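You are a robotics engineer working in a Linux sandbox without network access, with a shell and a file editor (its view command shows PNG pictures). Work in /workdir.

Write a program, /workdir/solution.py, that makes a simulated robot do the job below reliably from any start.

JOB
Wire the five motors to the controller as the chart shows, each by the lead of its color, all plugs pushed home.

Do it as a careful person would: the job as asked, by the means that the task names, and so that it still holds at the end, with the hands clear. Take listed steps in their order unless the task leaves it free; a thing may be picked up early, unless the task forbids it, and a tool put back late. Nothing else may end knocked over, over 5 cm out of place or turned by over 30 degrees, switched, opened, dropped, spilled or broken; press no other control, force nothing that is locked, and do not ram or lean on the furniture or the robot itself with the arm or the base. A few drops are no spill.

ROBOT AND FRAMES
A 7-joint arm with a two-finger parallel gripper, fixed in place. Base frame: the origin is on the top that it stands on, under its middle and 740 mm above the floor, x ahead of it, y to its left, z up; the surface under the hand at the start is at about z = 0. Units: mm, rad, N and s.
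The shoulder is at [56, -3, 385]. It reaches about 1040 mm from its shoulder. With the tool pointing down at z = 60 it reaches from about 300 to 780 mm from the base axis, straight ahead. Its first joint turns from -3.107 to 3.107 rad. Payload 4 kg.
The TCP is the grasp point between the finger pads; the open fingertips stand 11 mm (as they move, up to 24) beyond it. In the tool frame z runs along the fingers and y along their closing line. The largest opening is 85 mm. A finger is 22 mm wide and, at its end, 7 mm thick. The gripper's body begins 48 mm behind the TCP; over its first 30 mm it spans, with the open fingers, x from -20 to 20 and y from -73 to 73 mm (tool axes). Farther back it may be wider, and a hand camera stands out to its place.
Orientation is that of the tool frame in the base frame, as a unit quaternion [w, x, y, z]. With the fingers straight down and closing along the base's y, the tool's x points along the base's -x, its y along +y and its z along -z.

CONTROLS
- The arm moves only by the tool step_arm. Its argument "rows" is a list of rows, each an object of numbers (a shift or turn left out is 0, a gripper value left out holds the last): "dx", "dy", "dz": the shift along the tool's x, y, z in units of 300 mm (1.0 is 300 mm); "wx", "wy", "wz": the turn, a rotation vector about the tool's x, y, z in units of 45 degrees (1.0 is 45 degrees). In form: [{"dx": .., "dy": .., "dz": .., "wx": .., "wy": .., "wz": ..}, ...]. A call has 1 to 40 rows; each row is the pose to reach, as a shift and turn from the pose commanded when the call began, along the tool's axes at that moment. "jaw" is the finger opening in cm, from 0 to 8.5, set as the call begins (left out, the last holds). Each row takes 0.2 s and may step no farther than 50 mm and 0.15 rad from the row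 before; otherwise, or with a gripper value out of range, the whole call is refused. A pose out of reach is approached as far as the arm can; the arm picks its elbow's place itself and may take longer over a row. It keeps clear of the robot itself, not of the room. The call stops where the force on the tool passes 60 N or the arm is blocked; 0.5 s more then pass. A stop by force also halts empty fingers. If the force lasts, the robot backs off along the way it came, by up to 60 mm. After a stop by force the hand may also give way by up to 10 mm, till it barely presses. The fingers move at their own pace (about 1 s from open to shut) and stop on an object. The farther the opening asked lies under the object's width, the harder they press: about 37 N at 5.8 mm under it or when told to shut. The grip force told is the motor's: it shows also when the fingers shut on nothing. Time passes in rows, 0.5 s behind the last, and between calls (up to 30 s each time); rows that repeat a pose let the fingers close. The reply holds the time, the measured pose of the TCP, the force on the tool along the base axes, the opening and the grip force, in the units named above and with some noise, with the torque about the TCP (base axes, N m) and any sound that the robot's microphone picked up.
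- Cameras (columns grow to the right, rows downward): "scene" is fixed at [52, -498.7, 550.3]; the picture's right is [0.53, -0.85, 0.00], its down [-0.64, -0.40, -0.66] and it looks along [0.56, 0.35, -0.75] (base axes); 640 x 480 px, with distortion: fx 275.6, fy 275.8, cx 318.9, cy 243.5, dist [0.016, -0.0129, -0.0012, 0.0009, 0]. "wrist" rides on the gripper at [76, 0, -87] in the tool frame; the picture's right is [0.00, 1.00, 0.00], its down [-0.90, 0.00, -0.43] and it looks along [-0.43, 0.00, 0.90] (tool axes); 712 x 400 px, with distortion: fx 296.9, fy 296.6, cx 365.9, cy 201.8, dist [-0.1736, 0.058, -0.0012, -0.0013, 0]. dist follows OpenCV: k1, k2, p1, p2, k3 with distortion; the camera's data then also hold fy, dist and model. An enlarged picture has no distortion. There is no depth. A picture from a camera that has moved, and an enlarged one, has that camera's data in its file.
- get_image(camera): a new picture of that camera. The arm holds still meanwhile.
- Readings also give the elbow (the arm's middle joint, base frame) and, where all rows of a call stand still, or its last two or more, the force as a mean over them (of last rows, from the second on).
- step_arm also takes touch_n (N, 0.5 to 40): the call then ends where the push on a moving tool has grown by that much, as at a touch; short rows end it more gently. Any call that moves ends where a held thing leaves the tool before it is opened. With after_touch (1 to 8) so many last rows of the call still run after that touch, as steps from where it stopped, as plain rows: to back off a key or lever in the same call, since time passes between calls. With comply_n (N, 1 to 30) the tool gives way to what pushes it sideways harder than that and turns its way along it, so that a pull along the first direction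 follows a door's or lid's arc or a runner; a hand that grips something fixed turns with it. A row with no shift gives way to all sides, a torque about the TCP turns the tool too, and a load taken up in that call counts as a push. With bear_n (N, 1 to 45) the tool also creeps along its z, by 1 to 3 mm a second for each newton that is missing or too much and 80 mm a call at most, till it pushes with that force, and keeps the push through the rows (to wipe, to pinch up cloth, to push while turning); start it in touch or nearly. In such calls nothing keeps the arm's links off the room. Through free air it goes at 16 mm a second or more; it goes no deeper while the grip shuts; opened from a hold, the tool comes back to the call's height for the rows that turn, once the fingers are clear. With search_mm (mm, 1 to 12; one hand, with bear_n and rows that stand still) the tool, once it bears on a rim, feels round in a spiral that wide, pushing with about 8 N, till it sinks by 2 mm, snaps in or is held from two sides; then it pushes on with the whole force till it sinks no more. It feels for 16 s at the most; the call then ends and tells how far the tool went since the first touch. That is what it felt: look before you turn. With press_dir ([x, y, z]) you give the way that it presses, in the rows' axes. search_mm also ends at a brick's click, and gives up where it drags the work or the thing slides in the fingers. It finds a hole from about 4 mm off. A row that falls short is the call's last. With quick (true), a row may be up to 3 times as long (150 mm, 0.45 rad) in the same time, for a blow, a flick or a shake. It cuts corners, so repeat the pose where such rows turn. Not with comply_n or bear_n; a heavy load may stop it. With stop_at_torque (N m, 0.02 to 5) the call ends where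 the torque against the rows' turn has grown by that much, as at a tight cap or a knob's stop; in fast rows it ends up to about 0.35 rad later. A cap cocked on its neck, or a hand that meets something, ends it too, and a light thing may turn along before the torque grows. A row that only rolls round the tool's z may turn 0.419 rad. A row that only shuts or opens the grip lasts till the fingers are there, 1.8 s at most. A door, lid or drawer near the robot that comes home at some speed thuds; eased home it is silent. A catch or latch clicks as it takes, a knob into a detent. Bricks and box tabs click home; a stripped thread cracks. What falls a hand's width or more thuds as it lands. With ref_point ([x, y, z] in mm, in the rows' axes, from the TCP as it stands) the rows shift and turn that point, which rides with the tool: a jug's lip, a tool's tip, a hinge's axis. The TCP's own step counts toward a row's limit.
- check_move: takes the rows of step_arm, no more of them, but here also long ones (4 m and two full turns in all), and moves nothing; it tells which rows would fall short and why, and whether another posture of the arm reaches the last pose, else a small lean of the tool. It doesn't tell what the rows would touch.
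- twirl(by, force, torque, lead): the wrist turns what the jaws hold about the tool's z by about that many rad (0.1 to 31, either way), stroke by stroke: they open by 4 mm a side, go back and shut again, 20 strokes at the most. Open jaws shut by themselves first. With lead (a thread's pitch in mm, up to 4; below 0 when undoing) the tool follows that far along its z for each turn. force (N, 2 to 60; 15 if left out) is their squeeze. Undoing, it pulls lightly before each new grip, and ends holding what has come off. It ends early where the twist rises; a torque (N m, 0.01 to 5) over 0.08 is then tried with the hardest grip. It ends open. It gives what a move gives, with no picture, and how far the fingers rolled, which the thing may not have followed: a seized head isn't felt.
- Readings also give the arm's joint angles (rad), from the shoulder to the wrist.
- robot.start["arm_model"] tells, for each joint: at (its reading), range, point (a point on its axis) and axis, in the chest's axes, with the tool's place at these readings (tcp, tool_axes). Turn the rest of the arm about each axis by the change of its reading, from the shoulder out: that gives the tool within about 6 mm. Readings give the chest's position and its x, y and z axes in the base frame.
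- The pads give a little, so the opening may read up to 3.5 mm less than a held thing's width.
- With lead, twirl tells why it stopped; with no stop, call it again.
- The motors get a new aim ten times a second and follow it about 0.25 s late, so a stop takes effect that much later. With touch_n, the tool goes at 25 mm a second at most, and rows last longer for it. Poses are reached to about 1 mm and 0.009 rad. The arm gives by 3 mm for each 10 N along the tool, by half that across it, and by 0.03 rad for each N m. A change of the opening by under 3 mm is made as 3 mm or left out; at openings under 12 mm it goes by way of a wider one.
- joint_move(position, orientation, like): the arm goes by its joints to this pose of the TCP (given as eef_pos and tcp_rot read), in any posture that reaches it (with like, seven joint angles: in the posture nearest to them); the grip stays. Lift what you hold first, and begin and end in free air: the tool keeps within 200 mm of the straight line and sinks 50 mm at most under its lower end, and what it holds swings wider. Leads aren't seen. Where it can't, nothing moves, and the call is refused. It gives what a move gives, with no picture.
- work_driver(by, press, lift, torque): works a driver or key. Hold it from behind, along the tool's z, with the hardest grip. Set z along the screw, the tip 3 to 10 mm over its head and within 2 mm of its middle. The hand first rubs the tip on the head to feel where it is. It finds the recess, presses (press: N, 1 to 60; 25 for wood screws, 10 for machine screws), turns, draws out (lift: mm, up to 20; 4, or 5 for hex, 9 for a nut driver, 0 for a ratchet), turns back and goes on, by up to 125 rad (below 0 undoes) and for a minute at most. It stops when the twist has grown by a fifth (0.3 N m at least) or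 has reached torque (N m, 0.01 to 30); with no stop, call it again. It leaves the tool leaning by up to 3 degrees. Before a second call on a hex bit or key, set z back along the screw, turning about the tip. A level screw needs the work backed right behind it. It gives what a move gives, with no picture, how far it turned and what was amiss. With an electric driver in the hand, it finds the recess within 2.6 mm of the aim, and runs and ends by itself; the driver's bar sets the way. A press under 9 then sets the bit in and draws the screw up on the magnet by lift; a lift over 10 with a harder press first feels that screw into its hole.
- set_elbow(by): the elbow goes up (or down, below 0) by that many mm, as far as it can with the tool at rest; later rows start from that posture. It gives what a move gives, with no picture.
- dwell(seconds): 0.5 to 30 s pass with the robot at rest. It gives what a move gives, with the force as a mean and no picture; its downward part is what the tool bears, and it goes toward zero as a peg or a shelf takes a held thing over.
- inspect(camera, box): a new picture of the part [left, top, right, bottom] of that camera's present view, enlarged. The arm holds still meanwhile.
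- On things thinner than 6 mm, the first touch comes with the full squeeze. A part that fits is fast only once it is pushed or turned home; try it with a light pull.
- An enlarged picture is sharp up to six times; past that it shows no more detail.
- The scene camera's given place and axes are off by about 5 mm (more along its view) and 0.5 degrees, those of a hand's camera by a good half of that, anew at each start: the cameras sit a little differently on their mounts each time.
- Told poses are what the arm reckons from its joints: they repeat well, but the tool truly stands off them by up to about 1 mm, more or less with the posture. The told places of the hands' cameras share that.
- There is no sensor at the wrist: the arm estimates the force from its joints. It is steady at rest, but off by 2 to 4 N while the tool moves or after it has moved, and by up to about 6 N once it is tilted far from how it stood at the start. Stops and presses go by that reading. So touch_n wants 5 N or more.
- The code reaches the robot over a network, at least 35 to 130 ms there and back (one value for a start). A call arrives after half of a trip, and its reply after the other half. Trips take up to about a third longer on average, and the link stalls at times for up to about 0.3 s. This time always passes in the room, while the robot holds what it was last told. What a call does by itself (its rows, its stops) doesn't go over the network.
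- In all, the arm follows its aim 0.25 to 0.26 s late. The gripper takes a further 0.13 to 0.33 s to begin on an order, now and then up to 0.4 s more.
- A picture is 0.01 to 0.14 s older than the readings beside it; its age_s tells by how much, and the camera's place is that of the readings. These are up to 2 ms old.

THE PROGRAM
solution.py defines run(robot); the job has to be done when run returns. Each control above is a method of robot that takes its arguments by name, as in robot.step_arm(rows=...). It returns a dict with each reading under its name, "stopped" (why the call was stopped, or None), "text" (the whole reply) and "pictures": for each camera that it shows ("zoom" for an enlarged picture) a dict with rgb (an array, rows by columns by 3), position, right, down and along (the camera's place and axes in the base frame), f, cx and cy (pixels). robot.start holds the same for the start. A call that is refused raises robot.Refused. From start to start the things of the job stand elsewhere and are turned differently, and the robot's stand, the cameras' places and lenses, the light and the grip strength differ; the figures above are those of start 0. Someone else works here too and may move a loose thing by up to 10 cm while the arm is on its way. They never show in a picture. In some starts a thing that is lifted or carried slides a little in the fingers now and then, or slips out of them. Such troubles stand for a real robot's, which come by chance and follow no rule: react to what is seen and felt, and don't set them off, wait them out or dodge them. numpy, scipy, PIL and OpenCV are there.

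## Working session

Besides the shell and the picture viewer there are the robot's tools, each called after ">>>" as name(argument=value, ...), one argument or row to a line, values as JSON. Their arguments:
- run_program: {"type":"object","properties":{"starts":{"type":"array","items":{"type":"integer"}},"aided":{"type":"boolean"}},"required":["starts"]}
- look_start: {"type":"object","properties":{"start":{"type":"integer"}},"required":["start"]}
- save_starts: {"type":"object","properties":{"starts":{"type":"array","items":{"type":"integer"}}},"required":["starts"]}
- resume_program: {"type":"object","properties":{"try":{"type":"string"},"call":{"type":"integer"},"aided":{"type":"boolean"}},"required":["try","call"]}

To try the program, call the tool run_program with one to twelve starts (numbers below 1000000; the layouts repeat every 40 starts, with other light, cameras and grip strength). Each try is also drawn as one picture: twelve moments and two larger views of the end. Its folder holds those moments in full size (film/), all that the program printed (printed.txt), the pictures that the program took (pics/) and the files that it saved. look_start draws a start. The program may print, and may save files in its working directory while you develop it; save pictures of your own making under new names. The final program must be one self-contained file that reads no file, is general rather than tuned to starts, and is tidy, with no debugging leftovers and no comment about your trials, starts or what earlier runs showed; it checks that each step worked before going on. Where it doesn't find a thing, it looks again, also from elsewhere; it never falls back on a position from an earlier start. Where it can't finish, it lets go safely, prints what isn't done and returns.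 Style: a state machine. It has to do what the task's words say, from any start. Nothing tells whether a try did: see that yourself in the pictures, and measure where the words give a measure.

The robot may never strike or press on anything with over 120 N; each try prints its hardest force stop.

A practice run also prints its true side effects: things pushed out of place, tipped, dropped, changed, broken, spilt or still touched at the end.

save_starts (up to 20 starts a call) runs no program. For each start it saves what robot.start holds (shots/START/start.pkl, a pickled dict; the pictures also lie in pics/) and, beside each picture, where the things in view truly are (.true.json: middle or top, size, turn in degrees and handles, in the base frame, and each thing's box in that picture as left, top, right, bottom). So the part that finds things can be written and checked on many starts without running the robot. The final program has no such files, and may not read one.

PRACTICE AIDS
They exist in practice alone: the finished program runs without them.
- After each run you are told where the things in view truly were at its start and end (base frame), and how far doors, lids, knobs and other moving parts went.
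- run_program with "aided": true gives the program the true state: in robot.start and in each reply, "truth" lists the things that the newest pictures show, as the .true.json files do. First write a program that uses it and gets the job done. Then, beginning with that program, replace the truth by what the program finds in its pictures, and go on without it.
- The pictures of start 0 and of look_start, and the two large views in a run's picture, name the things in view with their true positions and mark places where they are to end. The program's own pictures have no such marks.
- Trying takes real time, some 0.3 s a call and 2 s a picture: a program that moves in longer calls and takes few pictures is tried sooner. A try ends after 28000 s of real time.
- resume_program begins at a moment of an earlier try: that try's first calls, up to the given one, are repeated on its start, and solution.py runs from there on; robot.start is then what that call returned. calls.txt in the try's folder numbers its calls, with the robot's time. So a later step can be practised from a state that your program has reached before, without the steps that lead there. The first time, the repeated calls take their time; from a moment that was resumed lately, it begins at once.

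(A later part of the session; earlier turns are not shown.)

```bash
cd /workdir && cat src/d_plug.py src/e_arm.py
```

```text
# ---------------------------------------------------------------- plugs
# Plug frame: origin in the middle of the body, x toward the nose, y across its width.

BODY_HALF = np.array([12.0, 9.0, 6.0])
NOSE_TIP = 20.2
# each part is a convex core and the radius by which it is rounded
PLUG_PARTS = {
    "body": (grid([-10.5, 10.5], [-7.35, 7.35], [-4.5, 4.5]), 1.5),
    "boot": (np.array([[x, r * np.cos(a), r * np.sin(a)] for x, r in ((-12, 3.7), (-21, 2.6))
                       for a in np.arange(16) * np.pi / 8]), 0.0),
    "nose": (np.r_[grid([12, 18.7], [-6.25, 6.25], [-2.6, 2.6]), grid([NOSE_TIP], [-5.05, 5.05], [-1.4, 1.4])], 0.0)}
# how far a plug's pose may differ from the guess: mm along and rad about its own axes
LYING = np.array([5.0, 5.0, 0.5, 0.06, 0.06, 0.3, 0.05])
RESTING = np.array([5.0, 5.0, 5.0, 0.4, 0.25, 0.3, 0.05])
HELD = np.array([1.5, 1.2, 0.6, 0.03, 0.03, 0.02, 0.5])
HELD_ASKEW = np.array([1.5, 1.2, 1.2, 0.03, 0.08, 0.02, 0.5])
SLIPPED = np.array([4.0, 1.5, 4.0, 0.15, 0.3, 0.02, 0.5])
SEATED = np.array([4.0, 2.0, 0.2, 0.02, 0.02, 0.03, 0.05])
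ALL_HEADINGS = [flat_pose(0, 0, heading) for heading in np.arange(24) * np.pi / 12]


def hull_of(pixels):
    return cv2.convexHull(pixels.astype(np.float32), returnPoints=False)[:, 0]


def plug_outline(view, pose, front):
    """Points of the plug's visible outline in its own frame, their outward ways, and which are on the nose."""
    eye = pose.into(view.pose.p)
    scale = view.scale(pose.p)
    flat = {name: view.project(pose.out(core)) for name, (core, _) in PLUG_PARTS.items()}
    hulls = {name: hull_of(pixels) for name, pixels in flat.items()}
    outline = []
    for name, (core, radius) in PLUG_PARTS.items():
        hiders = [other for other in PLUG_PARTS if other != name and (name, other, eye[0] < 12) != ("body", "nose", True)]
        for a, b in zip(core[hulls[name]], core[np.roll(hulls[name], -1)]):
            count = int(np.linalg.norm(b - a) / 1.2)
            way = unit(np.cross(b - a, a - eye))
            way *= np.sign(way @ (a - core.mean(0)))
            for part in (np.arange(count) + 0.5) / max(count, 1):
                point = a + part * (b - a) + radius * way
                pixel = tuple(view.project(pose.out(point)))
                if all(cv2.pointPolygonTest(flat[other][hulls[other]].astype(np.float32), pixel, True)
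                       < -(PLUG_PARTS[other][1] + 0.6) * scale for other in hiders):
                    outline.append(np.r_[point, way, name == "nose"])
    outline = np.array([entry for entry in outline if entry[0] < front])
    return outline[:, :3], outline[:, 3:6], outline[:, 6] > 0


def find_edges(view, colour, pixels, normals, on_nose, reach):
    """Where the lead's colour or the white nose ends, within reach pixels along each normal, and how surely."""
    strong, weak = LEAD_COLOURS[colour][3:]
    steps = np.arange(-reach - 4, reach + 4, 0.5)
    strips = sample(view.maps["balanced"], pixels[:, None] + steps[:, None] * normals[:, None])
    drops = gaussian_filter1d(-np.log(strips + 12), 1.5, axis=1, order=1) * 2
    slopes = np.where(on_nose[:, None], np.linalg.norm(drops, axis=2) / 2, drops[..., strong] - drops[..., weak])
    slopes = np.minimum(slopes, 0.1 + 0.1 * slopes) * np.exp(-0.5 * (steps / reach) ** 2)
    near = np.abs(steps - steps[slopes.argmax(1)][:, None]) < 3.1
    sharp = np.linalg.norm(gaussian_filter1d(strips, 1.2, axis=1, order=1), axis=2) * near
    caps = np.maximum(sharp - 0.6 * sharp.max(1, keepdims=True), 0) + 1e-12
    edges = pixels + normals * (caps @ steps / caps.sum(1))[:, None]
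    return edges, ramp(slopes.max(1), 0.015, 0.05) * view.inside(edges, 4)


def fit_plug(views, colour, guess, spread, front=NOSE_TIP + 1):
    """Fit a plug's pose to the edges near a guess, leaving out its outline ahead of x = front.

    Returns the pose and the share of the outline that was found."""
    scale = views[0].scale(guess.p)
    noise = 0.07 + 0.25 / scale
    # the pose's change, the outline's swelling by blur, and that of the flanks, which fingers may shade
    change, spread = np.zeros(8), np.r_[spread[:6], 0.2 / scale, spread[6]]

    def moved(change):
        return guess @ Pose(change[:3], turn(change[3:6]))

    def sighting(view, pose, reach):
        points, ways, on_nose = plug_outline(view, pose, front)
        on_flank = (np.abs(ways[:, 1]) > 0.7) & (np.abs(points[:, 0]) < BODY_HALF[0])
        pixels = view.project(pose.out(points))
        normals = unit(view.project(pose.out(points + 0.1 * ways)) - pixels)
        edges, weights = find_edges(view, colour, pixels, normals, on_nose, max(reach * scale, 2.0))
        return (view, points, edges, normals), np.array([weights, on_flank, on_nose])

    def misses(change):
        pose = moved(change)
        gaps = [((view.project(pose.out(points)) - edges) * normals).sum(1) for view, points, edges, normals in sights]
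        return np.concatenate(gaps) / scale + change[6] + change[7] * on_flank

    for reach in (2.5, 1.6, 1.0, 0.7, 0.7):
        sights, marks = zip(*(sighting(view, moved(change), reach) for view in views))
        weights, on_flank, on_nose = np.hstack(marks)
        doubt = noise + spread[7] * on_flank
        for _ in range(4):
            miss = misses(change)
            trust = weights / doubt / np.sqrt(3 + 3 * (miss / (0.25 * (reach - 0.6) + doubt)) ** 2)
            slope = np.column_stack([(misses(change + step) - miss) / 1e-4 for step in np.eye(8) * 1e-4])
            change -= np.linalg.lstsq(np.r_[slope * trust[:, None], np.diag(1 / spread)],
                                      np.r_[miss * trust, change / spread], rcond=None)[0]
    found = weights * (np.abs(misses(change)) < 2 * noise + doubt)
    return moved(change), float(np.average(found, weights=1 - 0.6 * on_flank - 0.3 * on_nose))


def plug_shadows(eye, pose, frame, half):
    """Masks of a plug's coloured parts and its nose, cast from the eye on a frame's plane at 1 mm a pixel."""
    eye = frame.into(eye)
    masks = {}
    for name, (core, radius) in PLUG_PARTS.items():
        points = frame.into(pose.out(core + 0.85 * radius * np.sign(core)))
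        cast = (eye + (points - eye) * eye[2] / (eye[2] - points[:, 2:]))[:, :2] + half
        masks[name] = np.zeros((2 * half + 1,) * 2, np.uint8)
        cv2.fillConvexPoly(masks[name], np.round((cast[hull_of(cast)]) * 16).astype(np.int32), 1, shift=4)
    coloured = cv2.erode(masks["body"], np.ones((2, 2))) | masks["boot"]
    return coloured, masks["nose"] & ~coloured


def plane_map(view, image, frame, half):
    """An image of the view resampled on a frame's plane at 1 mm a pixel."""
    xs, ys = np.meshgrid(*[np.arange(-half, half + 1)] * 2)
    return sample(image, view.project(frame.out(np.stack([xs, ys, 0 * xs], -1))))


def match_plug(views, colour, frame, postures, reach):
    """The best of some poses, each shifted up to reach mm in a frame's plane, as (score, pose)."""
    half = 30
    planes = [[plane_map(view, view.maps[name], frame, half + reach) for name in (colour, "lead", "white")]
              for view in views]
    best = (-np.inf, None)
    for posture in postures:
        scores = 0
        for view, (own, lead, white) in zip(views, planes):
            coloured, nose = plug_shadows(view.pose.p, frame @ posture, frame, half)
            ring = cv2.dilate(coloured, np.ones((7, 7))) & ~coloured
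            inner, ring, nose = (np.float32(mask / max(mask.sum(), 12)) for mask in (coloured, ring, nose))
            scores += sum(cv2.matchTemplate(image, weights / len(views), cv2.TM_CCORR) for image, weights in (
                (own, 0.6 * inner - 0.7 * ring - 0.1 * nose), (lead, 0.4 * inner), (white, 0.15 * nose)))
        row, column = np.unravel_index(scores.argmax(), scores.shape)
        if scores[row, column] > best[0]:
            best = (float(scores[row, column]), frame @ posture.shifted([column - reach, row - reach, 0]))
    return best


def rolled(pose, angle):
    return pose @ Pose(np.zeros(3), turn([angle, 0, 0]))


def lying_plug(view, colour, spot):
    """A plug lying flat near a spot in a picture from well above, as (score, pose)."""
    score, pose = match_plug([view], colour, flat_pose(*spot[:2], 0, BODY_HALF[2]), ALL_HEADINGS, 7)
    if score < 0.5:
        return 0.0, pose
    pose, found = fit_plug([view], colour, pose, LYING)
    return score * (0.5 + found / 2), pose


def resting_plug(views, colour, spot):
    """A plug near a spot, at any height and on any side, from several close pictures, as (score, pose)."""
    score, start = max((match_plug(views, colour, flat_pose(*spot[:2], 0, z), ALL_HEADINGS, 14)
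                        for z in (6, 12, 19, 27, 36)), key=lambda item: item[0])
    if score < 0.45:
        return 0.0, start
    pose, found = fit_plug(views, colour, start, RESTING)
    if found < 0.85:
        turns = [Pose(np.zeros(3), turn(UP * angle)) for angle in (-0.26, 0, 0.26, np.pi)]
        for roll in (-0.6, 0.6, np.pi / 2):
            _, guess = match_plug(views, colour, start, [rolled(posture, roll) for posture in turns], 5)
            other, share = fit_plug(views, colour, guess, RESTING)
            if share > found + 0.02:
                pose, found = other, share
    return found, pose if pose.R[2, 2] > 0 else rolled(pose, np.pi)


def held_plug(view, colour, guess, spread):
    """The pose of the plug between the fingers and the share of its outline found; it may have slid or tipped."""
    pose, found = fit_plug([view], colour, guess, spread)
    if found < 0.68:
        for pitch in (0, -0.2, 0.2):
            _, start = match_plug([view], colour, guess, [Pose(np.zeros(3), turn([0, pitch, 0]))], 12)
            other, share = fit_plug([view], colour, start, SLIPPED)
            if share > found + 0.08:
                pose, found = other, share
    return pose, found


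def boot_held_plug(view, colour, guess, tool):
    """The pose of a plug held by its boot, from its front edge as it shows between the fingers; None if it has slid."""
    corner = [BODY_HALF[0] - 0.8, 0, BODY_HALF[2]]
    across = np.arange(-2.5, 2.6, 0.5)
    points = guess.into(tool.out(tool.into(guess.out(corner)) * [1, 0, 1])) * [0, 1, 0] + corner + grid([0], across, [0])
    pixels = view.project(guess.out(points))
    per_mm = view.project(guess.out(points + [1, 0, 0])) - pixels
    steps = np.arange(-5, 5, 0.25)
    coloured = sample(view.maps[colour], pixels[:, None] + steps[:, None] * per_mm[:, None]) > 0.5
    rough = steps[np.argmax(np.cumsum(coloured.mean(0) - 0.5))]
    edges, weights = find_edges(view, colour, pixels + rough * per_mm, unit(per_mm), np.zeros(len(points), bool),
                                np.linalg.norm(per_mm[0]))
    ahead = ((edges - pixels) * per_mm).sum(1) / (per_mm ** 2).sum(1)
    slope, offset = np.polyfit(across, ahead, 1)
    if weights.mean() < 0.6 or abs(offset) > 3.5 or np.std(ahead - slope * across) > 0.4:
        return None
    # an edge that seems farther ahead stands higher; small offsets come from play along the boot
    roll, rise = (value - np.clip(value, -play, play) for value, play in ((slope / 1.1, 0.04), (offset / 1.1, 0.6)))
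    return guess.turned(guess.R @ [roll, -rise / 27, 0], guess.out([-15, 0, 0]))


def seated_plug(view, colour, seat):
    """By how many mm a plug stands out of its seat, judged by its rear end, or None if none is there."""
    pose, found = max((fit_plug([view], colour, seat @ flat_pose(-gap, 0, 0), SEATED, front=4.0) for gap in (0, 3, 6)),
                      key=lambda item: item[1])
    return -seat.into(pose.p)[0] if found > 0.5 else None


def crossed_share(view, colour, pose):
    """The share of a plug's top that shows the colour of another lead."""
    pixels = view.project(pose.out(grid(range(-10, 11), range(-6, 7), [BODY_HALF[2]])))
    return (sample(view.maps["lead"], pixels) - sample(view.maps[colour], pixels) > 0.7).mean()


def between_pads(grip):
    """A plug's pose in the tool frame as the pads leave it when they close on its body: centred and square."""
    along = unit(grip.R[:, 0] * [1, 0, 1])
    across = np.array([0, np.copysign(1, grip.R[1, 1]), 0])
    return Pose(grip.p * [1, 0, 1], np.column_stack([along, across, np.cross(along, across)]))


def plug_spots(view, colour):
    """Places on the bench, seen from well above, where the colour covers a patch too wide for a cord."""
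    rows, columns = np.nonzero(cv2.erode(view.maps[colour], np.ones((4, 4))) > 0.5)
    if not len(rows):
        return []
    pixels = np.c_[columns, rows][::len(rows) // 2500 + 1]
    spots = view.at_height(pixels, BODY_HALF[2])
    disc = np.array([[x, y, 0] for x, y in grid(*[range(-9, 10, 3)] * 2) if np.hypot(x, y) < 10])
    cover = sample(view.maps[colour], view.project(spots[:, None] + disc)).mean(1) * (-view.rays(pixels)[:, 2] > 0.65)
    found = []
    while cover.max() > 0.5:
        near = np.linalg.norm(spots - spots[cover.argmax()], axis=1)
        found.append(spots[(near < 14) & (cover > 0.8 * cover.max())].mean(0))
        cover[(near < 8) | (np.linalg.norm(spots - found[-1], axis=1) < 17)] = 0
    return found


def cord_points(views, centre):
    """For each colour, the points near a centre that all pictures show on a cord's middle line or a plug."""
    span, heights = np.arange(-76, 77, 1.5), np.arange(-1, 58, 1.5)
    cells = np.stack(np.meshgrid(centre[0] + span, centre[1] + span, heights, indexing="ij"), -1)
    pixels = [view.project(cells) for view in views]
    hidden = [0.6 * sample(view.maps["lead"], places) * (heights < 9) for view, places in zip(views, pixels)]
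    points = {}
    for colour in LEAD_COLOURS:
        shown = [sample(cv2.GaussianBlur(view.maps[colour], (0, 0), view.scale(centre)), places)
                 for view, places in zip(views, pixels)]
        solid = np.sort(shown, axis=0)[1] * np.maximum(shown, hidden).prod(0)
        solid = gaussian_filter1d(solid, 1.5, axis=2, mode="nearest")
        points[colour] = cells[(solid > 0.2) & (solid >= maximum_filter1d(solid, 9, axis=2))]
    return points


# ---------------------------------------------------------------- the arm

UPPER_ARM, FOREARM, WRIST_TO_TCP = 421.0, 314.5, 309.5
SHORTEST_REACH, LONGEST_REACH = 252.0, 728.0
LARGEST_TWIST = 2.9
# with the upper arm any steeper than this, the elbow tends to swing out to one side
LEAST_SLANT = 0.1


class Arm:
    """Moves the tool and takes pictures; all poses are in self.frame."""

    def __init__(self, robot):
        self.robot = robot
        self.reading = robot.start
        self.frame = BASE
        joints = np.add(robot.start["chest position"], robot.start["arm_model"]["point"])
        self.shoulder_in_base = np.r_[joints[0, :2], joints[1, 2]]
        self.camera_error = np.zeros(6)
        self.gains = np.ones(3)
        self.heard = set()
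        self.wide = View(robot.start["pictures"]["wrist"])
        self.mount = self.pose.inverse() @ self.wide.told

    @property
    def pose(self):
        w, x, y, z = self.reading["tcp_rot"]
        return self.frame.inverse() @ Pose(self.reading["eef_pos"], Rotation.from_quat([x, y, z, w]).as_matrix())

    @property
    def shoulder(self):
        return self.frame.into(self.shoulder_in_base)

    @property
    def force(self):
        return np.array(self.reading["ft_force"]) @ self.frame.R

    @property
    def opening(self):
        return self.reading["grip_width"]

    @property
    def is_gripping(self):
        return self.reading["grasp_force"] > 5

    def call(self, control, **arguments):
        reply = getattr(self.robot, control)(**arguments)
        for sounds in re.findall(r"heard:(.*)", reply["text"]):
            self.heard.update(re.findall(r"\w+", sounds))
        return reply

    def wrist(self, pose):
        """The wrist's place as seen from the shoulder."""
        return pose.p - WRIST_TO_TCP * pose.R[:, 2] - self.shoulder

    def bends(self, pose):
        """The upper arm's slant and the elbow's bend in this pose, with the elbow up."""
        wrist = self.wrist(pose)
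        reach = np.linalg.norm(wrist)
        cosines = [wrist[2] / reach, (UPPER_ARM ** 2 + reach ** 2 - FOREARM ** 2) / (2 * UPPER_ARM * reach),
                   (reach ** 2 - UPPER_ARM ** 2 - FOREARM ** 2) / (2 * UPPER_ARM * FOREARM)]
        slant, inner, elbow = np.arccos(np.clip(cosines, -1, 1))
        return slant - inner, elbow

    def can_reach(self, pose, margin=0.0):
        return (SHORTEST_REACH + margin <= np.linalg.norm(self.wrist(pose)) <= LONGEST_REACH - margin
                and self.bends(pose)[0] > LEAST_SLANT)

    def split(self, pose):
        """The tool's heading, and the tilt that is left when that is taken out."""
        axis = np.cross(-UP, pose.R[:, 2])
        tilt = unit(axis) * np.arctan2(np.linalg.norm(axis), -pose.R[2, 2])
        return heading_of(-(turn(-tilt) @ pose.R)[:, 0]), tilt

    def bearing(self, pose):
        return heading_of(self.wrist(pose))

    def twist(self, pose):
        """About the last joint's angle in this pose, with the elbow up."""
        return wrap(self.split(pose)[0] - self.bearing(pose) - np.pi)

    def turns_directly(self, start, goal):
        """Whether the last joint lets the tool turn the short way between two poses, which spares a cord a twist."""
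        swing = wrap(self.split(goal)[0] - self.split(start)[0]) - wrap(self.bearing(goal) - self.bearing(start))
        return abs(self.twist(start) + swing) < np.pi

    def path(self, poses, pace):
        """Small steps through the poses, turning the way that the last joint allows."""
        here = self.pose
        twist = self.reading["joint angles"][6]
        twist += wrap(self.twist(here) - twist)
        steps = []
        for goal in poses:
            (heading, tilt), (goal_heading, goal_tilt) = self.split(here), self.split(goal)
            swing = wrap(goal_heading - heading)
            change = swing - wrap(self.bearing(goal) - self.bearing(here))
            if abs(twist + change) > np.pi and abs(twist + change) > abs(twist) + 0.05:
                extra = -2 * np.pi * np.sign(twist + change)
                swing, change = swing + extra, change + extra
            twist += change
            angle = abs(swing) + np.linalg.norm(goal_tilt - tilt)
            count = int(np.ceil(max(np.linalg.norm(goal.p - here.p) / pace, angle / min(0.14, pace / 180), 1e-3)))
            for part in np.arange(1, count + 1) / count:
                steps.append(Pose(here.p + part * (goal.p - here.p),
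                                  turn(tilt + part * (goal_tilt - tilt)) @ hand_axes(heading + part * swing)))
            here = goal
        return steps

    def run_rows(self, steps, base, **options):
        rows = []
        for step in steps:
            local = base.inverse() @ step
            values = np.r_[local.p / 300, turn_vector(local.R) / (np.pi / 4)]
            rows.append(dict(zip(("dx", "dy", "dz", "wx", "wy", "wz"), map(float, values))))
        self.reading = self.call("step_arm", rows=rows, **options)
        return self.reading["stopped"] is None

    def move(self, *poses, pace=40.0, rest=0, **options):
        """Go through the poses at pace mm a row; False if the arm was stopped."""
        steps = self.path(poses, pace)
        steps += steps[-1:] * rest
        base = self.pose
        while steps:
            count = 1
            while count < min(len(steps), 40) and np.linalg.norm(turn_vector(base.R.T @ steps[count].R)) < 2.9:
                count += 1
            if not self.run_rows(steps[:count], base, **options):
                return False
            base, steps = steps[count - 1], steps[count:]
        return True

    def is_at(self, pose):
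        return np.linalg.norm(self.pose.p - pose.p) < 4 and np.linalg.norm(turn_vector(self.pose.R.T @ pose.R)) < 0.05

    def press(self, goal, way, pivot, schedule):
        """Push toward a pose with each (force, turn about the pivot) until a snap is heard, then ease off.

        The arm gives and bends under the load, so it is aimed ahead by what it gave before. True if it snapped."""
        aim, unloaded = self.pose, self.force
        push, give, bend = 0.0, 0.0, np.zeros(3)
        self.heard.discard("snap")

        def aim_at(target):
            change = aim.inverse() @ target
            count = int(max(np.linalg.norm(change.p) / 3, np.linalg.norm(turn_vector(change.R)) / 0.018, 1))
            parts = np.arange(1, count + 1) / count
            return self.run_rows([aim @ Pose(part * change.p, turn(part * turn_vector(change.R))) for part in parts], aim)

        for force, rock in schedule:
            wanted, growth = goal.turned(rock, pivot), min(force / max(push, 5), 2.5)
            lead = (self.pose.p - wanted.p) @ way + min(give * growth, give + 16) + 1.5 if give else 3.0
            target = Pose(wanted.p + min(lead, 55) * way, turn(bend * growth) @ wanted.R)
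            aim = target if aim_at(target) else self.pose
            push, give, bend = (unloaded - self.force) @ way, (aim.p - self.pose.p) @ way, turn_vector(aim.R @ self.pose.R.T)
            if "snap" in self.heard or self.reading["stopped"] or (self.pose.p - goal.p) @ way > 4:
                break
        aim_at(Pose(aim.p - give * way, goal.R))
        return "snap" in self.heard

    def plain_posture(self, pose):
        """About the joints' angles for a pose, with the elbow up and the wrist straight."""
        slant, elbow = self.bends(pose)
        bearing = wrap(self.bearing(pose) + heading_of(self.frame.R[:, 0]))
        return np.array([bearing, slant, 0, elbow, 0, np.pi - slant - elbow, self.twist(pose)])

    def contortion(self):
        """By how many rad the shoulder, the elbow's swing or the forearm's roll has left the plain posture."""
        return np.abs(self.plain_posture(self.pose) - self.reading["joint angles"])[[0, 2, 4]].max()

    def straighten(self, pose):
        """Go by the joints to a pose, in the plain posture."""
        goal = self.frame @ pose
        orientation = np.roll(Rotation.from_matrix(goal.R).as_quat(), 1)
        try:
            self.reading = self.call("joint_move", position=goal.p.tolist(), orientation=orientation.tolist(),
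                                     like=self.plain_posture(pose).tolist())
        except self.robot.Refused:
            self.reading = self.call("set_elbow", by=300)

    def grip(self, opening):
        self.reading = self.call("step_arm", rows=[{}], jaw=opening / 10)

    def camera_view(self, pose):
        """The hand camera's view as it would be with the tool in this pose."""
        self.wide.told = pose @ self.mount
        self.wide.correct(self.camera_error)
        return self.wide

    def look(self, target=None, zoom=1.0):
        """A picture from the hand, enlarged around a point if one is given."""
        if target is None:
            picture = self.call("get_image", camera="wrist")["pictures"]["wrist"]
        else:
            wide = self.camera_view(self.pose)
            half = wide.size / 2 / zoom
            middle = np.clip(wide.project(target), half, wide.size - half)
            box = [int(v) for v in np.r_[middle - half, middle + half]]
            picture = self.call("inspect", camera="wrist", box=box)["pictures"]["zoom"]
        return colour_maps(View(picture, self.camera_error, self.frame), self.gains)
```

```bash
cd /workdir && cat src/f_bench.py; cat dev_job.py; cat tr.py tb.py vw.py
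```

```text
# ---------------------------------------------------------------- what lies on the bench

AHEAD = np.array([0.0, 1.0, 0.0])
SEATED_DEPTH = 11.0
CORD_LENGTH = 340.0


def seat_pose(mouth):
    """The pose of a plug that is home in the socket with its mouth at this point."""
    return Pose(mouth - SEATED_DEPTH * AHEAD, turn(UP * np.pi / 2))


def trace_cord(points, pose):
    """Follow a cord from its plug through points of its colour: (length from the plug, pose with x toward it)."""
    point, way = pose.out([-21, 0, 0]), unit(-pose.R[:, 0])
    length, places = 21.0, []
    while length < CORD_LENGTH - 20:
        offsets = points - point
        distance, along = np.linalg.norm(offsets, axis=1), offsets @ way
        rings = [(distance > near) & (distance < near + 5) & (along > straight * distance)
                 for near, straight in ((4, 0.75), (9, 0.82), (14, 0.85), (19, 0.88))]
        ring = next((ring for ring in rings if ring.sum() > 2), None)
        if ring is None:
            break
        step = np.average(offsets[ring], axis=0, weights=(along[ring] / distance[ring]) ** 8)
        point, way, length = point + step, unit(way + 2 * unit(step)), length + np.linalg.norm(step)
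        places.append((length, flat_pose(*point[:2], heading_of(-way), max(point[2], 2.0))))
    return places


def end_of_lead(points, pose):
    """1 if a plug is the right end of its lead's bow, as seen from behind it, -1 if the left, 0 if that isn't plain."""
    places = trace_cord(points, flat_pose(*pose.p[:2], heading_of(pose.R[:, 0]), 2.0))
    turning = wrap(np.diff([heading_of(place.R[:, 0]) for _, place in places])).sum()
    return -np.sign(turning) if abs(turning) > 1.5 and places[-1][0] > 180 else 0


class Plug:
    """A loose plug, places along its cord, and the points of all else of the leads around it."""

    def __init__(self, colour, pose, points=None, seen_close=False, end=0):
        self.colour, self.pose, self.seen_close, self.end = colour, pose, seen_close, end
        self.heading = heading_of(pose.R[:, 0])
        self.pitch = np.arcsin(pose.R[2, 0])
        self.roll = np.arctan2(pose.R[2, 1], pose.R[2, 2])
        self.plan_view = flat_pose(*pose.p[:2], self.heading, pose.p[2])
        self.cord, self.around = [], np.zeros((0, 3))
        if points:
            own = points[colour]
            x, y, _ = self.plan_view.into(own).T
            self.cord = [(length, place) for length, place in trace_cord(own[x < -21], pose) if length < 115]
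            own = own[(x < -27) | (x > 20) | (np.abs(y) > np.where(x > -17, 12.5, 7))]
            for _, place in self.cord:
                own = own[np.linalg.norm((own - place.p) * [1, 1, 0.4], axis=1) > 6.5]
            self.around = np.vstack([own] + [points[other] for other in points if other != colour])

    def frame(self, roll):
        """The plug's frame, but with this roll about its length."""
        return rolled(self.pose, roll - self.roll)

    @property
    def body_rolls(self):
        """The rolls of a hand that can take the body by its flanks, which the pads then square."""
        rolls = {np.sign(self.roll) * max(abs(self.roll) - short, 0) for short in (0.05, 0.18, 0.3)}
        return [roll for roll in sorted(rolls) if abs(roll) < 0.8 and abs(self.pitch) < 0.6]

    @property
    def lies_flat(self):
        return self.pose.p[2] < 8.5 and abs(self.pitch) < 0.075 and abs(self.roll) < 0.075

    @property
    def covered(self):
        """How many points of other cords lie over the plug or the first stretch of its cord."""
        x, y, z = self.frame(0).into(self.around).T
        return int(((x > -45) & (x < NOSE_TIP) & (np.abs(y) < 8) & (z > 2)).sum())


class Bench:
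    """The bench in front of the rig, as a row of pictures from above shows it."""

    def __init__(self, views, wanted, seated):
        self.views = views
        cells = grid(np.arange(-480, 540, 1.5), np.arange(-330, 80, 1.5), [2.0])
        pixels = [view.project(cells) for view in views]
        nearest = np.argmin([np.linalg.norm(cells - view.pose.p, axis=1) + 1e4 * ~view.inside(places)
                             for view, places in zip(views, pixels)], axis=0)
        masks = [lead_masks(view) for view in views]
        self.points = {colour: cells[np.choose(nearest, [sample(mask[colour], places) > 0.5
                                                         for mask, places in zip(masks, pixels)])]
                       for colour in LEAD_COLOURS}
        self.plugs = [plug for colour, count in wanted.items() for plug in self.find(colour, seated)[:count]]
        for plug, twin in itertools.permutations(self.plugs, 2):
            if plug.colour == twin.colour and not plug.end:
                plug.end = -twin.end or np.sign(plug.pose.into(twin.pose.p)[1] - twin.pose.into(plug.pose.p)[1])

    def find(self, colour, seated):
        taken = np.reshape([seat_pose(SOCKETS[socket]).p for socket in seated if seated[socket] == colour], (-1, 3))
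        found = []
        for view in self.views:
            shadows = view.at_height(view.project(taken), BODY_HALF[2]) if len(taken) else []
            for spot in plug_spots(view, colour):
                behind_rig = spot[1] > (-5 if RAIL_ENDS[0] - 10 < spot[0] < RAIL_ENDS[1] + 10 else 80)
                if not behind_rig and all(np.linalg.norm(spot - shadow) > 20 for shadow in shadows):
                    score, pose = lying_plug(view, colour, spot)
                    if score > 0.4:
                        found.append((score + 0.5 * unit(view.pose.p - spot)[2], pose, view))
        plugs = []
        for _, pose, view in sorted(found, key=lambda item: -item[0]):
            if all(np.linalg.norm(pose.p - other.pose.p) > 16 for other in plugs):
                end = end_of_lead(self.points[colour], pose)
                plugs.append(Plug(colour, pose, self.points_near(view, colour, pose), end=end))
        return plugs

    @staticmethod
    def points_near(view, colour, pose):
        """Cord points as far as one picture tells: on the bench, but for those that cross the plug."""
        frame = flat_pose(*pose.p[:2], 0, 2.0)
        shadow, _ = plug_shadows(view.pose.p, pose, frame, 45)
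        cells = frame.out(grid(range(-45, 46), range(-45, 46), [0])[:, [1, 0, 2]]).reshape(91, 91, 3)
        crossing = cv2.erode(shadow, np.ones((3, 3))) > 0
        cells[crossing] = view.at_height(view.project(cells[crossing]), 14.0)
        outside = cv2.dilate(shadow, np.ones((5, 5))) == 0
        sparse = np.indices((91, 91)).sum(0) % 2 == 0
        return {name: cells[(plane_map(view, view.maps[name], frame, 45) > 0.6) & sparse
                            & (outside | crossing & (name != colour))] for name in LEAD_COLOURS}

    def stretches(self, colour):
        """Places where the lead's cord runs straight, as poses with x along it."""
        points, places = self.points[colour], []
        for point in points[points[:, 1] < -20]:
            if all(np.linalg.norm(point - place.p) > 14 for place in places):
                near = points[np.linalg.norm(points - point, axis=1) < 12]
                _, spread, ways = np.linalg.svd(near - near.mean(0))
                if len(near) > 14 and spread[1] < 0.25 * spread[0]:
                    places.append(flat_pose(*near.mean(0)[:2], heading_of(ways[0]) % np.pi, 2.0))
        return places

    def clutter(self, place, reach, colour):
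        """The share of the bench within reach mm of a place that leads of other colours cover."""
        offsets = grid(np.arange(-reach, reach + 1, 2), np.arange(-reach, reach + 1, 2), [0])
        weights = np.maximum(1 - np.linalg.norm(offsets, axis=1) / reach, 0)
        view = min(self.views, key=lambda view: np.linalg.norm(view.pose.p - place))
        pixels = view.project(place * [1, 1, 0] + offsets + 10 * UP)
        return np.average(sample(view.maps["lead"], pixels) - sample(view.maps[colour], pixels) > 0.5, weights=weights)


# ---- dev only
import pickle, time as _time
LOG=[]; OUT=[]; FORCE=[]; STOP_AFTER_ALIGN=False
def P(*a): OUT.append(' '.join(str(x) for x in a))
def V(a,n=0): return '['+' '.join(('%.'+str(n)+'f')%x for x in np.ravel(a))+']'
class Rec:
    def __init__(s,robot): s.r=robot; s.start=robot.start; s.Refused=robot.Refused; s.job=None; s.tag=''; s.n=0; s.pressing=None; s.low=999; s.J=[]; s.jm=0
    def __getattr__(s,n):
        f=getattr(s.r,n)
        def g(**kw):
            r=f(**kw); s.n+=1; arm=s.job.arm
            if 'elbow' in r:
                s.low=min(s.low,r['elbow'][2]); s.J.append(np.r_[s.n,r['joint angles'],r['elbow'],r['eef_pos']])
                for l in r['text'].split('\n'):
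                    if l.startswith('out of reach'): P('    #%d SHORT'%s.n,l[49:150])
            if n in('joint_move','set_elbow'): P('    JOINT',V(arm.reading['joint angles'],2),'->',V(r['joint angles'],2)); s.jm+=1
            heard=[l for l in r['text'].split('\n') if l.startswith('heard')]
            if n in('inspect','get_image'):
                for k,p in r['pictures'].items():
                    q=dict(p); q['rgb']=cv2.imencode('.png',p['rgb'])[1]
                    OUT[max(i for i,l in enumerate(OUT) if l[0]!=' ')]+=' p%d'%len(LOG)
                    LOG.append(dict(tag=s.tag,cam=kw['camera'],pic=q,truth=r.get('truth'),err=arm.camera_error.copy(),gains=arm.gains.copy(),tool=(arm.pose.p,arm.pose.R),frame=(arm.frame.p,arm.frame.R),jaw=arm.opening,seated=dict(s.job.seated),shoulder=arm.shoulder,
                        colour=s.job.plan.plug.colour if s.job.plan else None,spot=s.job.plan.plug.pose.p if s.job.plan else None,socket=s.job.socket,grip=(s.job.grip.p,s.job.grip.R) if s.job.grip else None))
                if heard: P('    ',*heard)
            elif s.pressing is not None:
                OUT[-1]+=' %.0fN/%.1f'%(-(np.array(r['ft_force'])@arm.frame.R)[1],(arm.frame.into(r['eef_pos'])-s.pressing.p)[1])+''.join(' '+h[7:] for h in heard)+(' STOP '+r['stopped'][:60] if r.get('stopped') else '')
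            elif r.get('stopped') or heard:
                P('    #%d'%s.n,V(arm.frame.into(r['eef_pos']),1),'F',V(np.array(r['ft_force'])@arm.frame.R),r['grip_width'],(r['stopped'] or '').replace('the force on the tool changed by as much as was asked; the commanded pose now lies on the','T#').split('#')[0].replace('stopped in row ','r')[:60],*heard)
            return r
        return g
def _grip(g): return V(g.p,1)+V(np.degrees(turn_vector(np.diag([-1,1,-1.])@g.R)),1)
def _wrap(name,show):
    f=globals()[name]
    def g(*a,**k):
        r=f(*a,**k); show(a,r); return r
    globals()[name]=g
def _plug(p): return '%s%s%d'%(p.colour[0],V(p.pose.p[:2]),np.degrees(p.heading))
def run(robot):
    rec=Rec(robot); job=Job(rec); rec.job=job; arm=job.arm; state=job.find_rig; line=[]; t0=_time.process_time()
    _wrap('held_plug',lambda a,r:P('    held',_grip(arm.pose.inverse()@r[0]),'%.2f'%r[1],arm.opening,'prior',_grip(arm.pose.inverse()@a[2])))
    _wrap('boot_held_plug',lambda a,r:P('    boot',None if r is None else V(np.degrees(turn_vector(a[2].R.T@r.R))[:2],1),arm.opening))
    _wrap('crossed_share',lambda a,r:r>0.01 and P('    crossed %.2f'%r))
    _wrap('resting_plug',lambda a,r:P('    close %.2f'%r[0],V(r[1].p,1)))
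    _wrap('seated_plug',lambda a,r:P('    gap',job.socket,r if r is None else '%.1f'%r))
    _wrap('find_socket',lambda a,r:a[1] is BASE and P('    socket',None if r is None else V(a[0].pose.p+a[0].rays(r)[0]*(a[0].rays(r)[0]@(a[2]-a[0].pose.p))-a[2],1)))
    _wrap('calibrate',lambda a,r:P('    agreeing',r[2]))
    pr=arm.press
    def press(goal,*a):
        P('    press'); rec.pressing=goal; r=pr(goal,*a); rec.pressing=None; OUT[-1]+=' jaw %.1f'%arm.opening; return r
    arm.press=press
    rp=job.planner.resting_place
    def resting_place(plan,grip,bench):
        r=rp(plan,grip,bench); P('    rest',None if r is None else V((r@grip).p)+' hd %d'%np.degrees(heading_of((r@grip).R[:,0]))); return r
    job.planner.resting_place=resting_place
    try:
        while state:
            name=state.__name__; rec.tag=name
            if name!='check_all': P('%s #%d t=%.0f'%(name,rec.n,arm.reading['time_s']))
            state=state(); nxt=state.__name__ if state else ''; p=job.plan
            if name in('find_rig','align'): P('    shoulder',V(arm.shoulder,1),'err',V(arm.camera_error[:3],1),V(arm.camera_error[3:]*1000,1),'frame',V(arm.frame.p,1),'%.4f'%heading_of(arm.frame.R[:,0]))
            if name=='read_chart':
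                n=sum(e['tag']==name for e in LOG)//4
                if n!=1 or job.wiring!={'red':(0,5),'green':(1,6),'blue':(2,7),'yellow':(3,8),'orange':(4,9)}: line.append('CHART%d%s'%(n,job.wiring))
            if name=='unplug' and p.plug.colour in FORCE: FORCE.remove(p.plug.colour)
            if name=='survey' and nxt=='choose': job.bench.plugs=[q for q in job.bench.plugs if q.colour not in FORCE or len(job.planner.free_sockets(q.colour))==2]
            if name=='survey' and nxt=='choose': P('   ',*[_plug(q) for q in job.bench.plugs])
            if name=='choose' and p:
                q=p.plug; P('    plan',_plug(q),'z%.0f p%d r%d cov%d'%(q.pose.p[2],np.degrees(q.pitch),np.degrees(q.roll),q.covered),'sock',p.socket,p.part,'%.0f'%p.length,'cost %.1f'%p.cost+' end%d'%q.end*(len(job.planner.free_sockets(q.colour))==2)+' RESORT'*p.last_resort,
                  *(['lean/roll',V(np.degrees(np.arcsin([-p.tool.R[2,0],p.tool.R[2,1]]))),'tip %.0f snag %.1f reach %.0f'%(tip_height(p.tool,p.opening),snag_cost(q.around,p.tool,p.opening),np.linalg.norm(arm.wrist(p.tool)))] if p.tool else []),*(['lay',V(p.laying[0].p[:2]),'%d'%np.degrees(arm.split(p.laying[0])[0])] if p.laying else []))
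            if name=='grasp': P('    jaw',job.held_opening); line.append(p.plug.colour[0]+(str(p.socket)+'b'*(p.part=='boot')+'^'*bool(p.laying) if p.socket is not None else dict(body='M',boot='B',cord='C',bow='H')[p.part])+'U'*(nxt=='unplug')+'!'*(nxt not in('lift','unplug')))
            if name=='unplug' and nxt!='carry': line[-1]+='!unp'
            if name in('lift','carry','line_up') and nxt=='lay_down' and p.socket is not None: line[-1]+='!'+name[:3]
            if name=='push' and nxt!='survey': line[-1]+={'line_up':'+','lay_down':'v'}.get(nxt,'~')
            if name=='align' and STOP_AFTER_ALIGN: print(*[l for l in OUT if 'shoulder' in l or 'agreeing' in l],sep='\n'); break
            if name=='press_home': line.append('P%d'%job.socket)
            if name=='look_closely' and nxt=='survey': line.append('?')
            if name=='survey' and nxt=='check_all' and len(job.seated)<10: line.append('POP')
    finally:
        print(' '.join(line),'| seated',len(job.seated),'snapped',len(job.snapped),'gaps %.1f..%.1f'%(min(job.gaps.values(),default=9),max(job.gaps.values(),default=9)),'cpu %.0f'%(_time.process_time()-t0),'elbow %.0f'%rec.low,'J%d'%rec.jm,'short %d'%sum('SHORT' in l for l in OUT))
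        open('trace.txt','w').write('\n'.join(OUT)); pickle.dump(dict(log=LOG,J=np.array(rec.J)),open('log.pkl','wb'))
# usage: tr.py RUN pattern before after   -> trace lines around matches
import sys,re
from vw import run_dir
L=open('runs/%s/trace.txt'%run_dir(sys.argv[1])).read().split('\n')
b,a=int(sys.argv[3]),int(sys.argv[4]); last=-1
for i,l in enumerate(L):
    if re.search(sys.argv[2],l):
        if max(last+1,i-b)>last+1: print('--')
        for k in range(max(last+1,i-b),min(len(L),i+a+1)): print(L[k][:200]); last=k
# brief trace: tb.py RUN from_t to_t
import sys,re
from vw import run_dir
L=open('runs/%s/trace.txt'%run_dir(sys.argv[1])).read().split('\n'); t=0; out=[]
for l in L:
    m=re.match(r'(\w+) #(\d+) t=(\d+)(.*)',l)
    if m: t=int(m[3])
    if not float(sys.argv[2])<=t<=float(sys.argv[3]): continue
    if m:
        pics=re.findall(r'p(\d+)',m[4]); s=dict(survey='\nSURVEY',look_closely='\n look',choose='').get(m[1],m[1]+('#'+m[2] if m[1]=='grasp' else ''))
        if m[1]=='survey': s+=' #%s t=%d'%(m[2],t)
        out.append(s+(' p'+pics[0] if pics else ''))
    else:
        l=l.strip()
        if l.startswith('plan'):
            if 'lean/roll' not in l: l=re.sub(r' z6.*','(look)',l)
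            l='\n  '+l.replace('lean/roll ','').replace(' body 0',' body').replace(' boot 0',' boot')
        l=re.sub(r' prior.*','',l); l=re.sub(r'F \[.*?\] [\d.]+ r\d+: T','T',l)
        out.append(l)
print(' '.join(out))
# usage: vw.py run cols scale idx... -> v/w.png
import sys,glob
from lg import *
from montage import montage
def run_dir(s):
    return sorted(glob.glob(f'/workdir/runs/{s}') or glob.glob(f'/workdir/runs/{s}*'))[-1].split('/')[-1]
def view_of(G,e):
    return G['colour_maps'](G['View'](e['pic'],e['err'],G['Pose'](*e['frame'])),e['gains'])
if __name__=='__main__':
    d=run_dir(sys.argv[1]); L=load_log(d)['log']; cols=int(sys.argv[2]); sc=float(sys.argv[3])
    idx=[]
    for a in sys.argv[4:]:
        if a.isdigit(): idx.append(int(a))
        elif '-' in a and a[0].isdigit(): lo,hi=a.split('-'); idx+=range(int(lo),int(hi)+1)
        else: idx+=[i for i,e in enumerate(L) if e['tag']==a]
    ims=[cv2.resize(L[i]['pic']['rgb'][...,::-1],(int(712*sc),int(400*sc)),interpolation=cv2.INTER_AREA) for i in idx]
    montage(ims,cols,'v/w.png',['%d %s'%(i,L[i]['tag']) for i in idx]); print(idx, L[idx[0]]['pic']['rgb'].shape)
```

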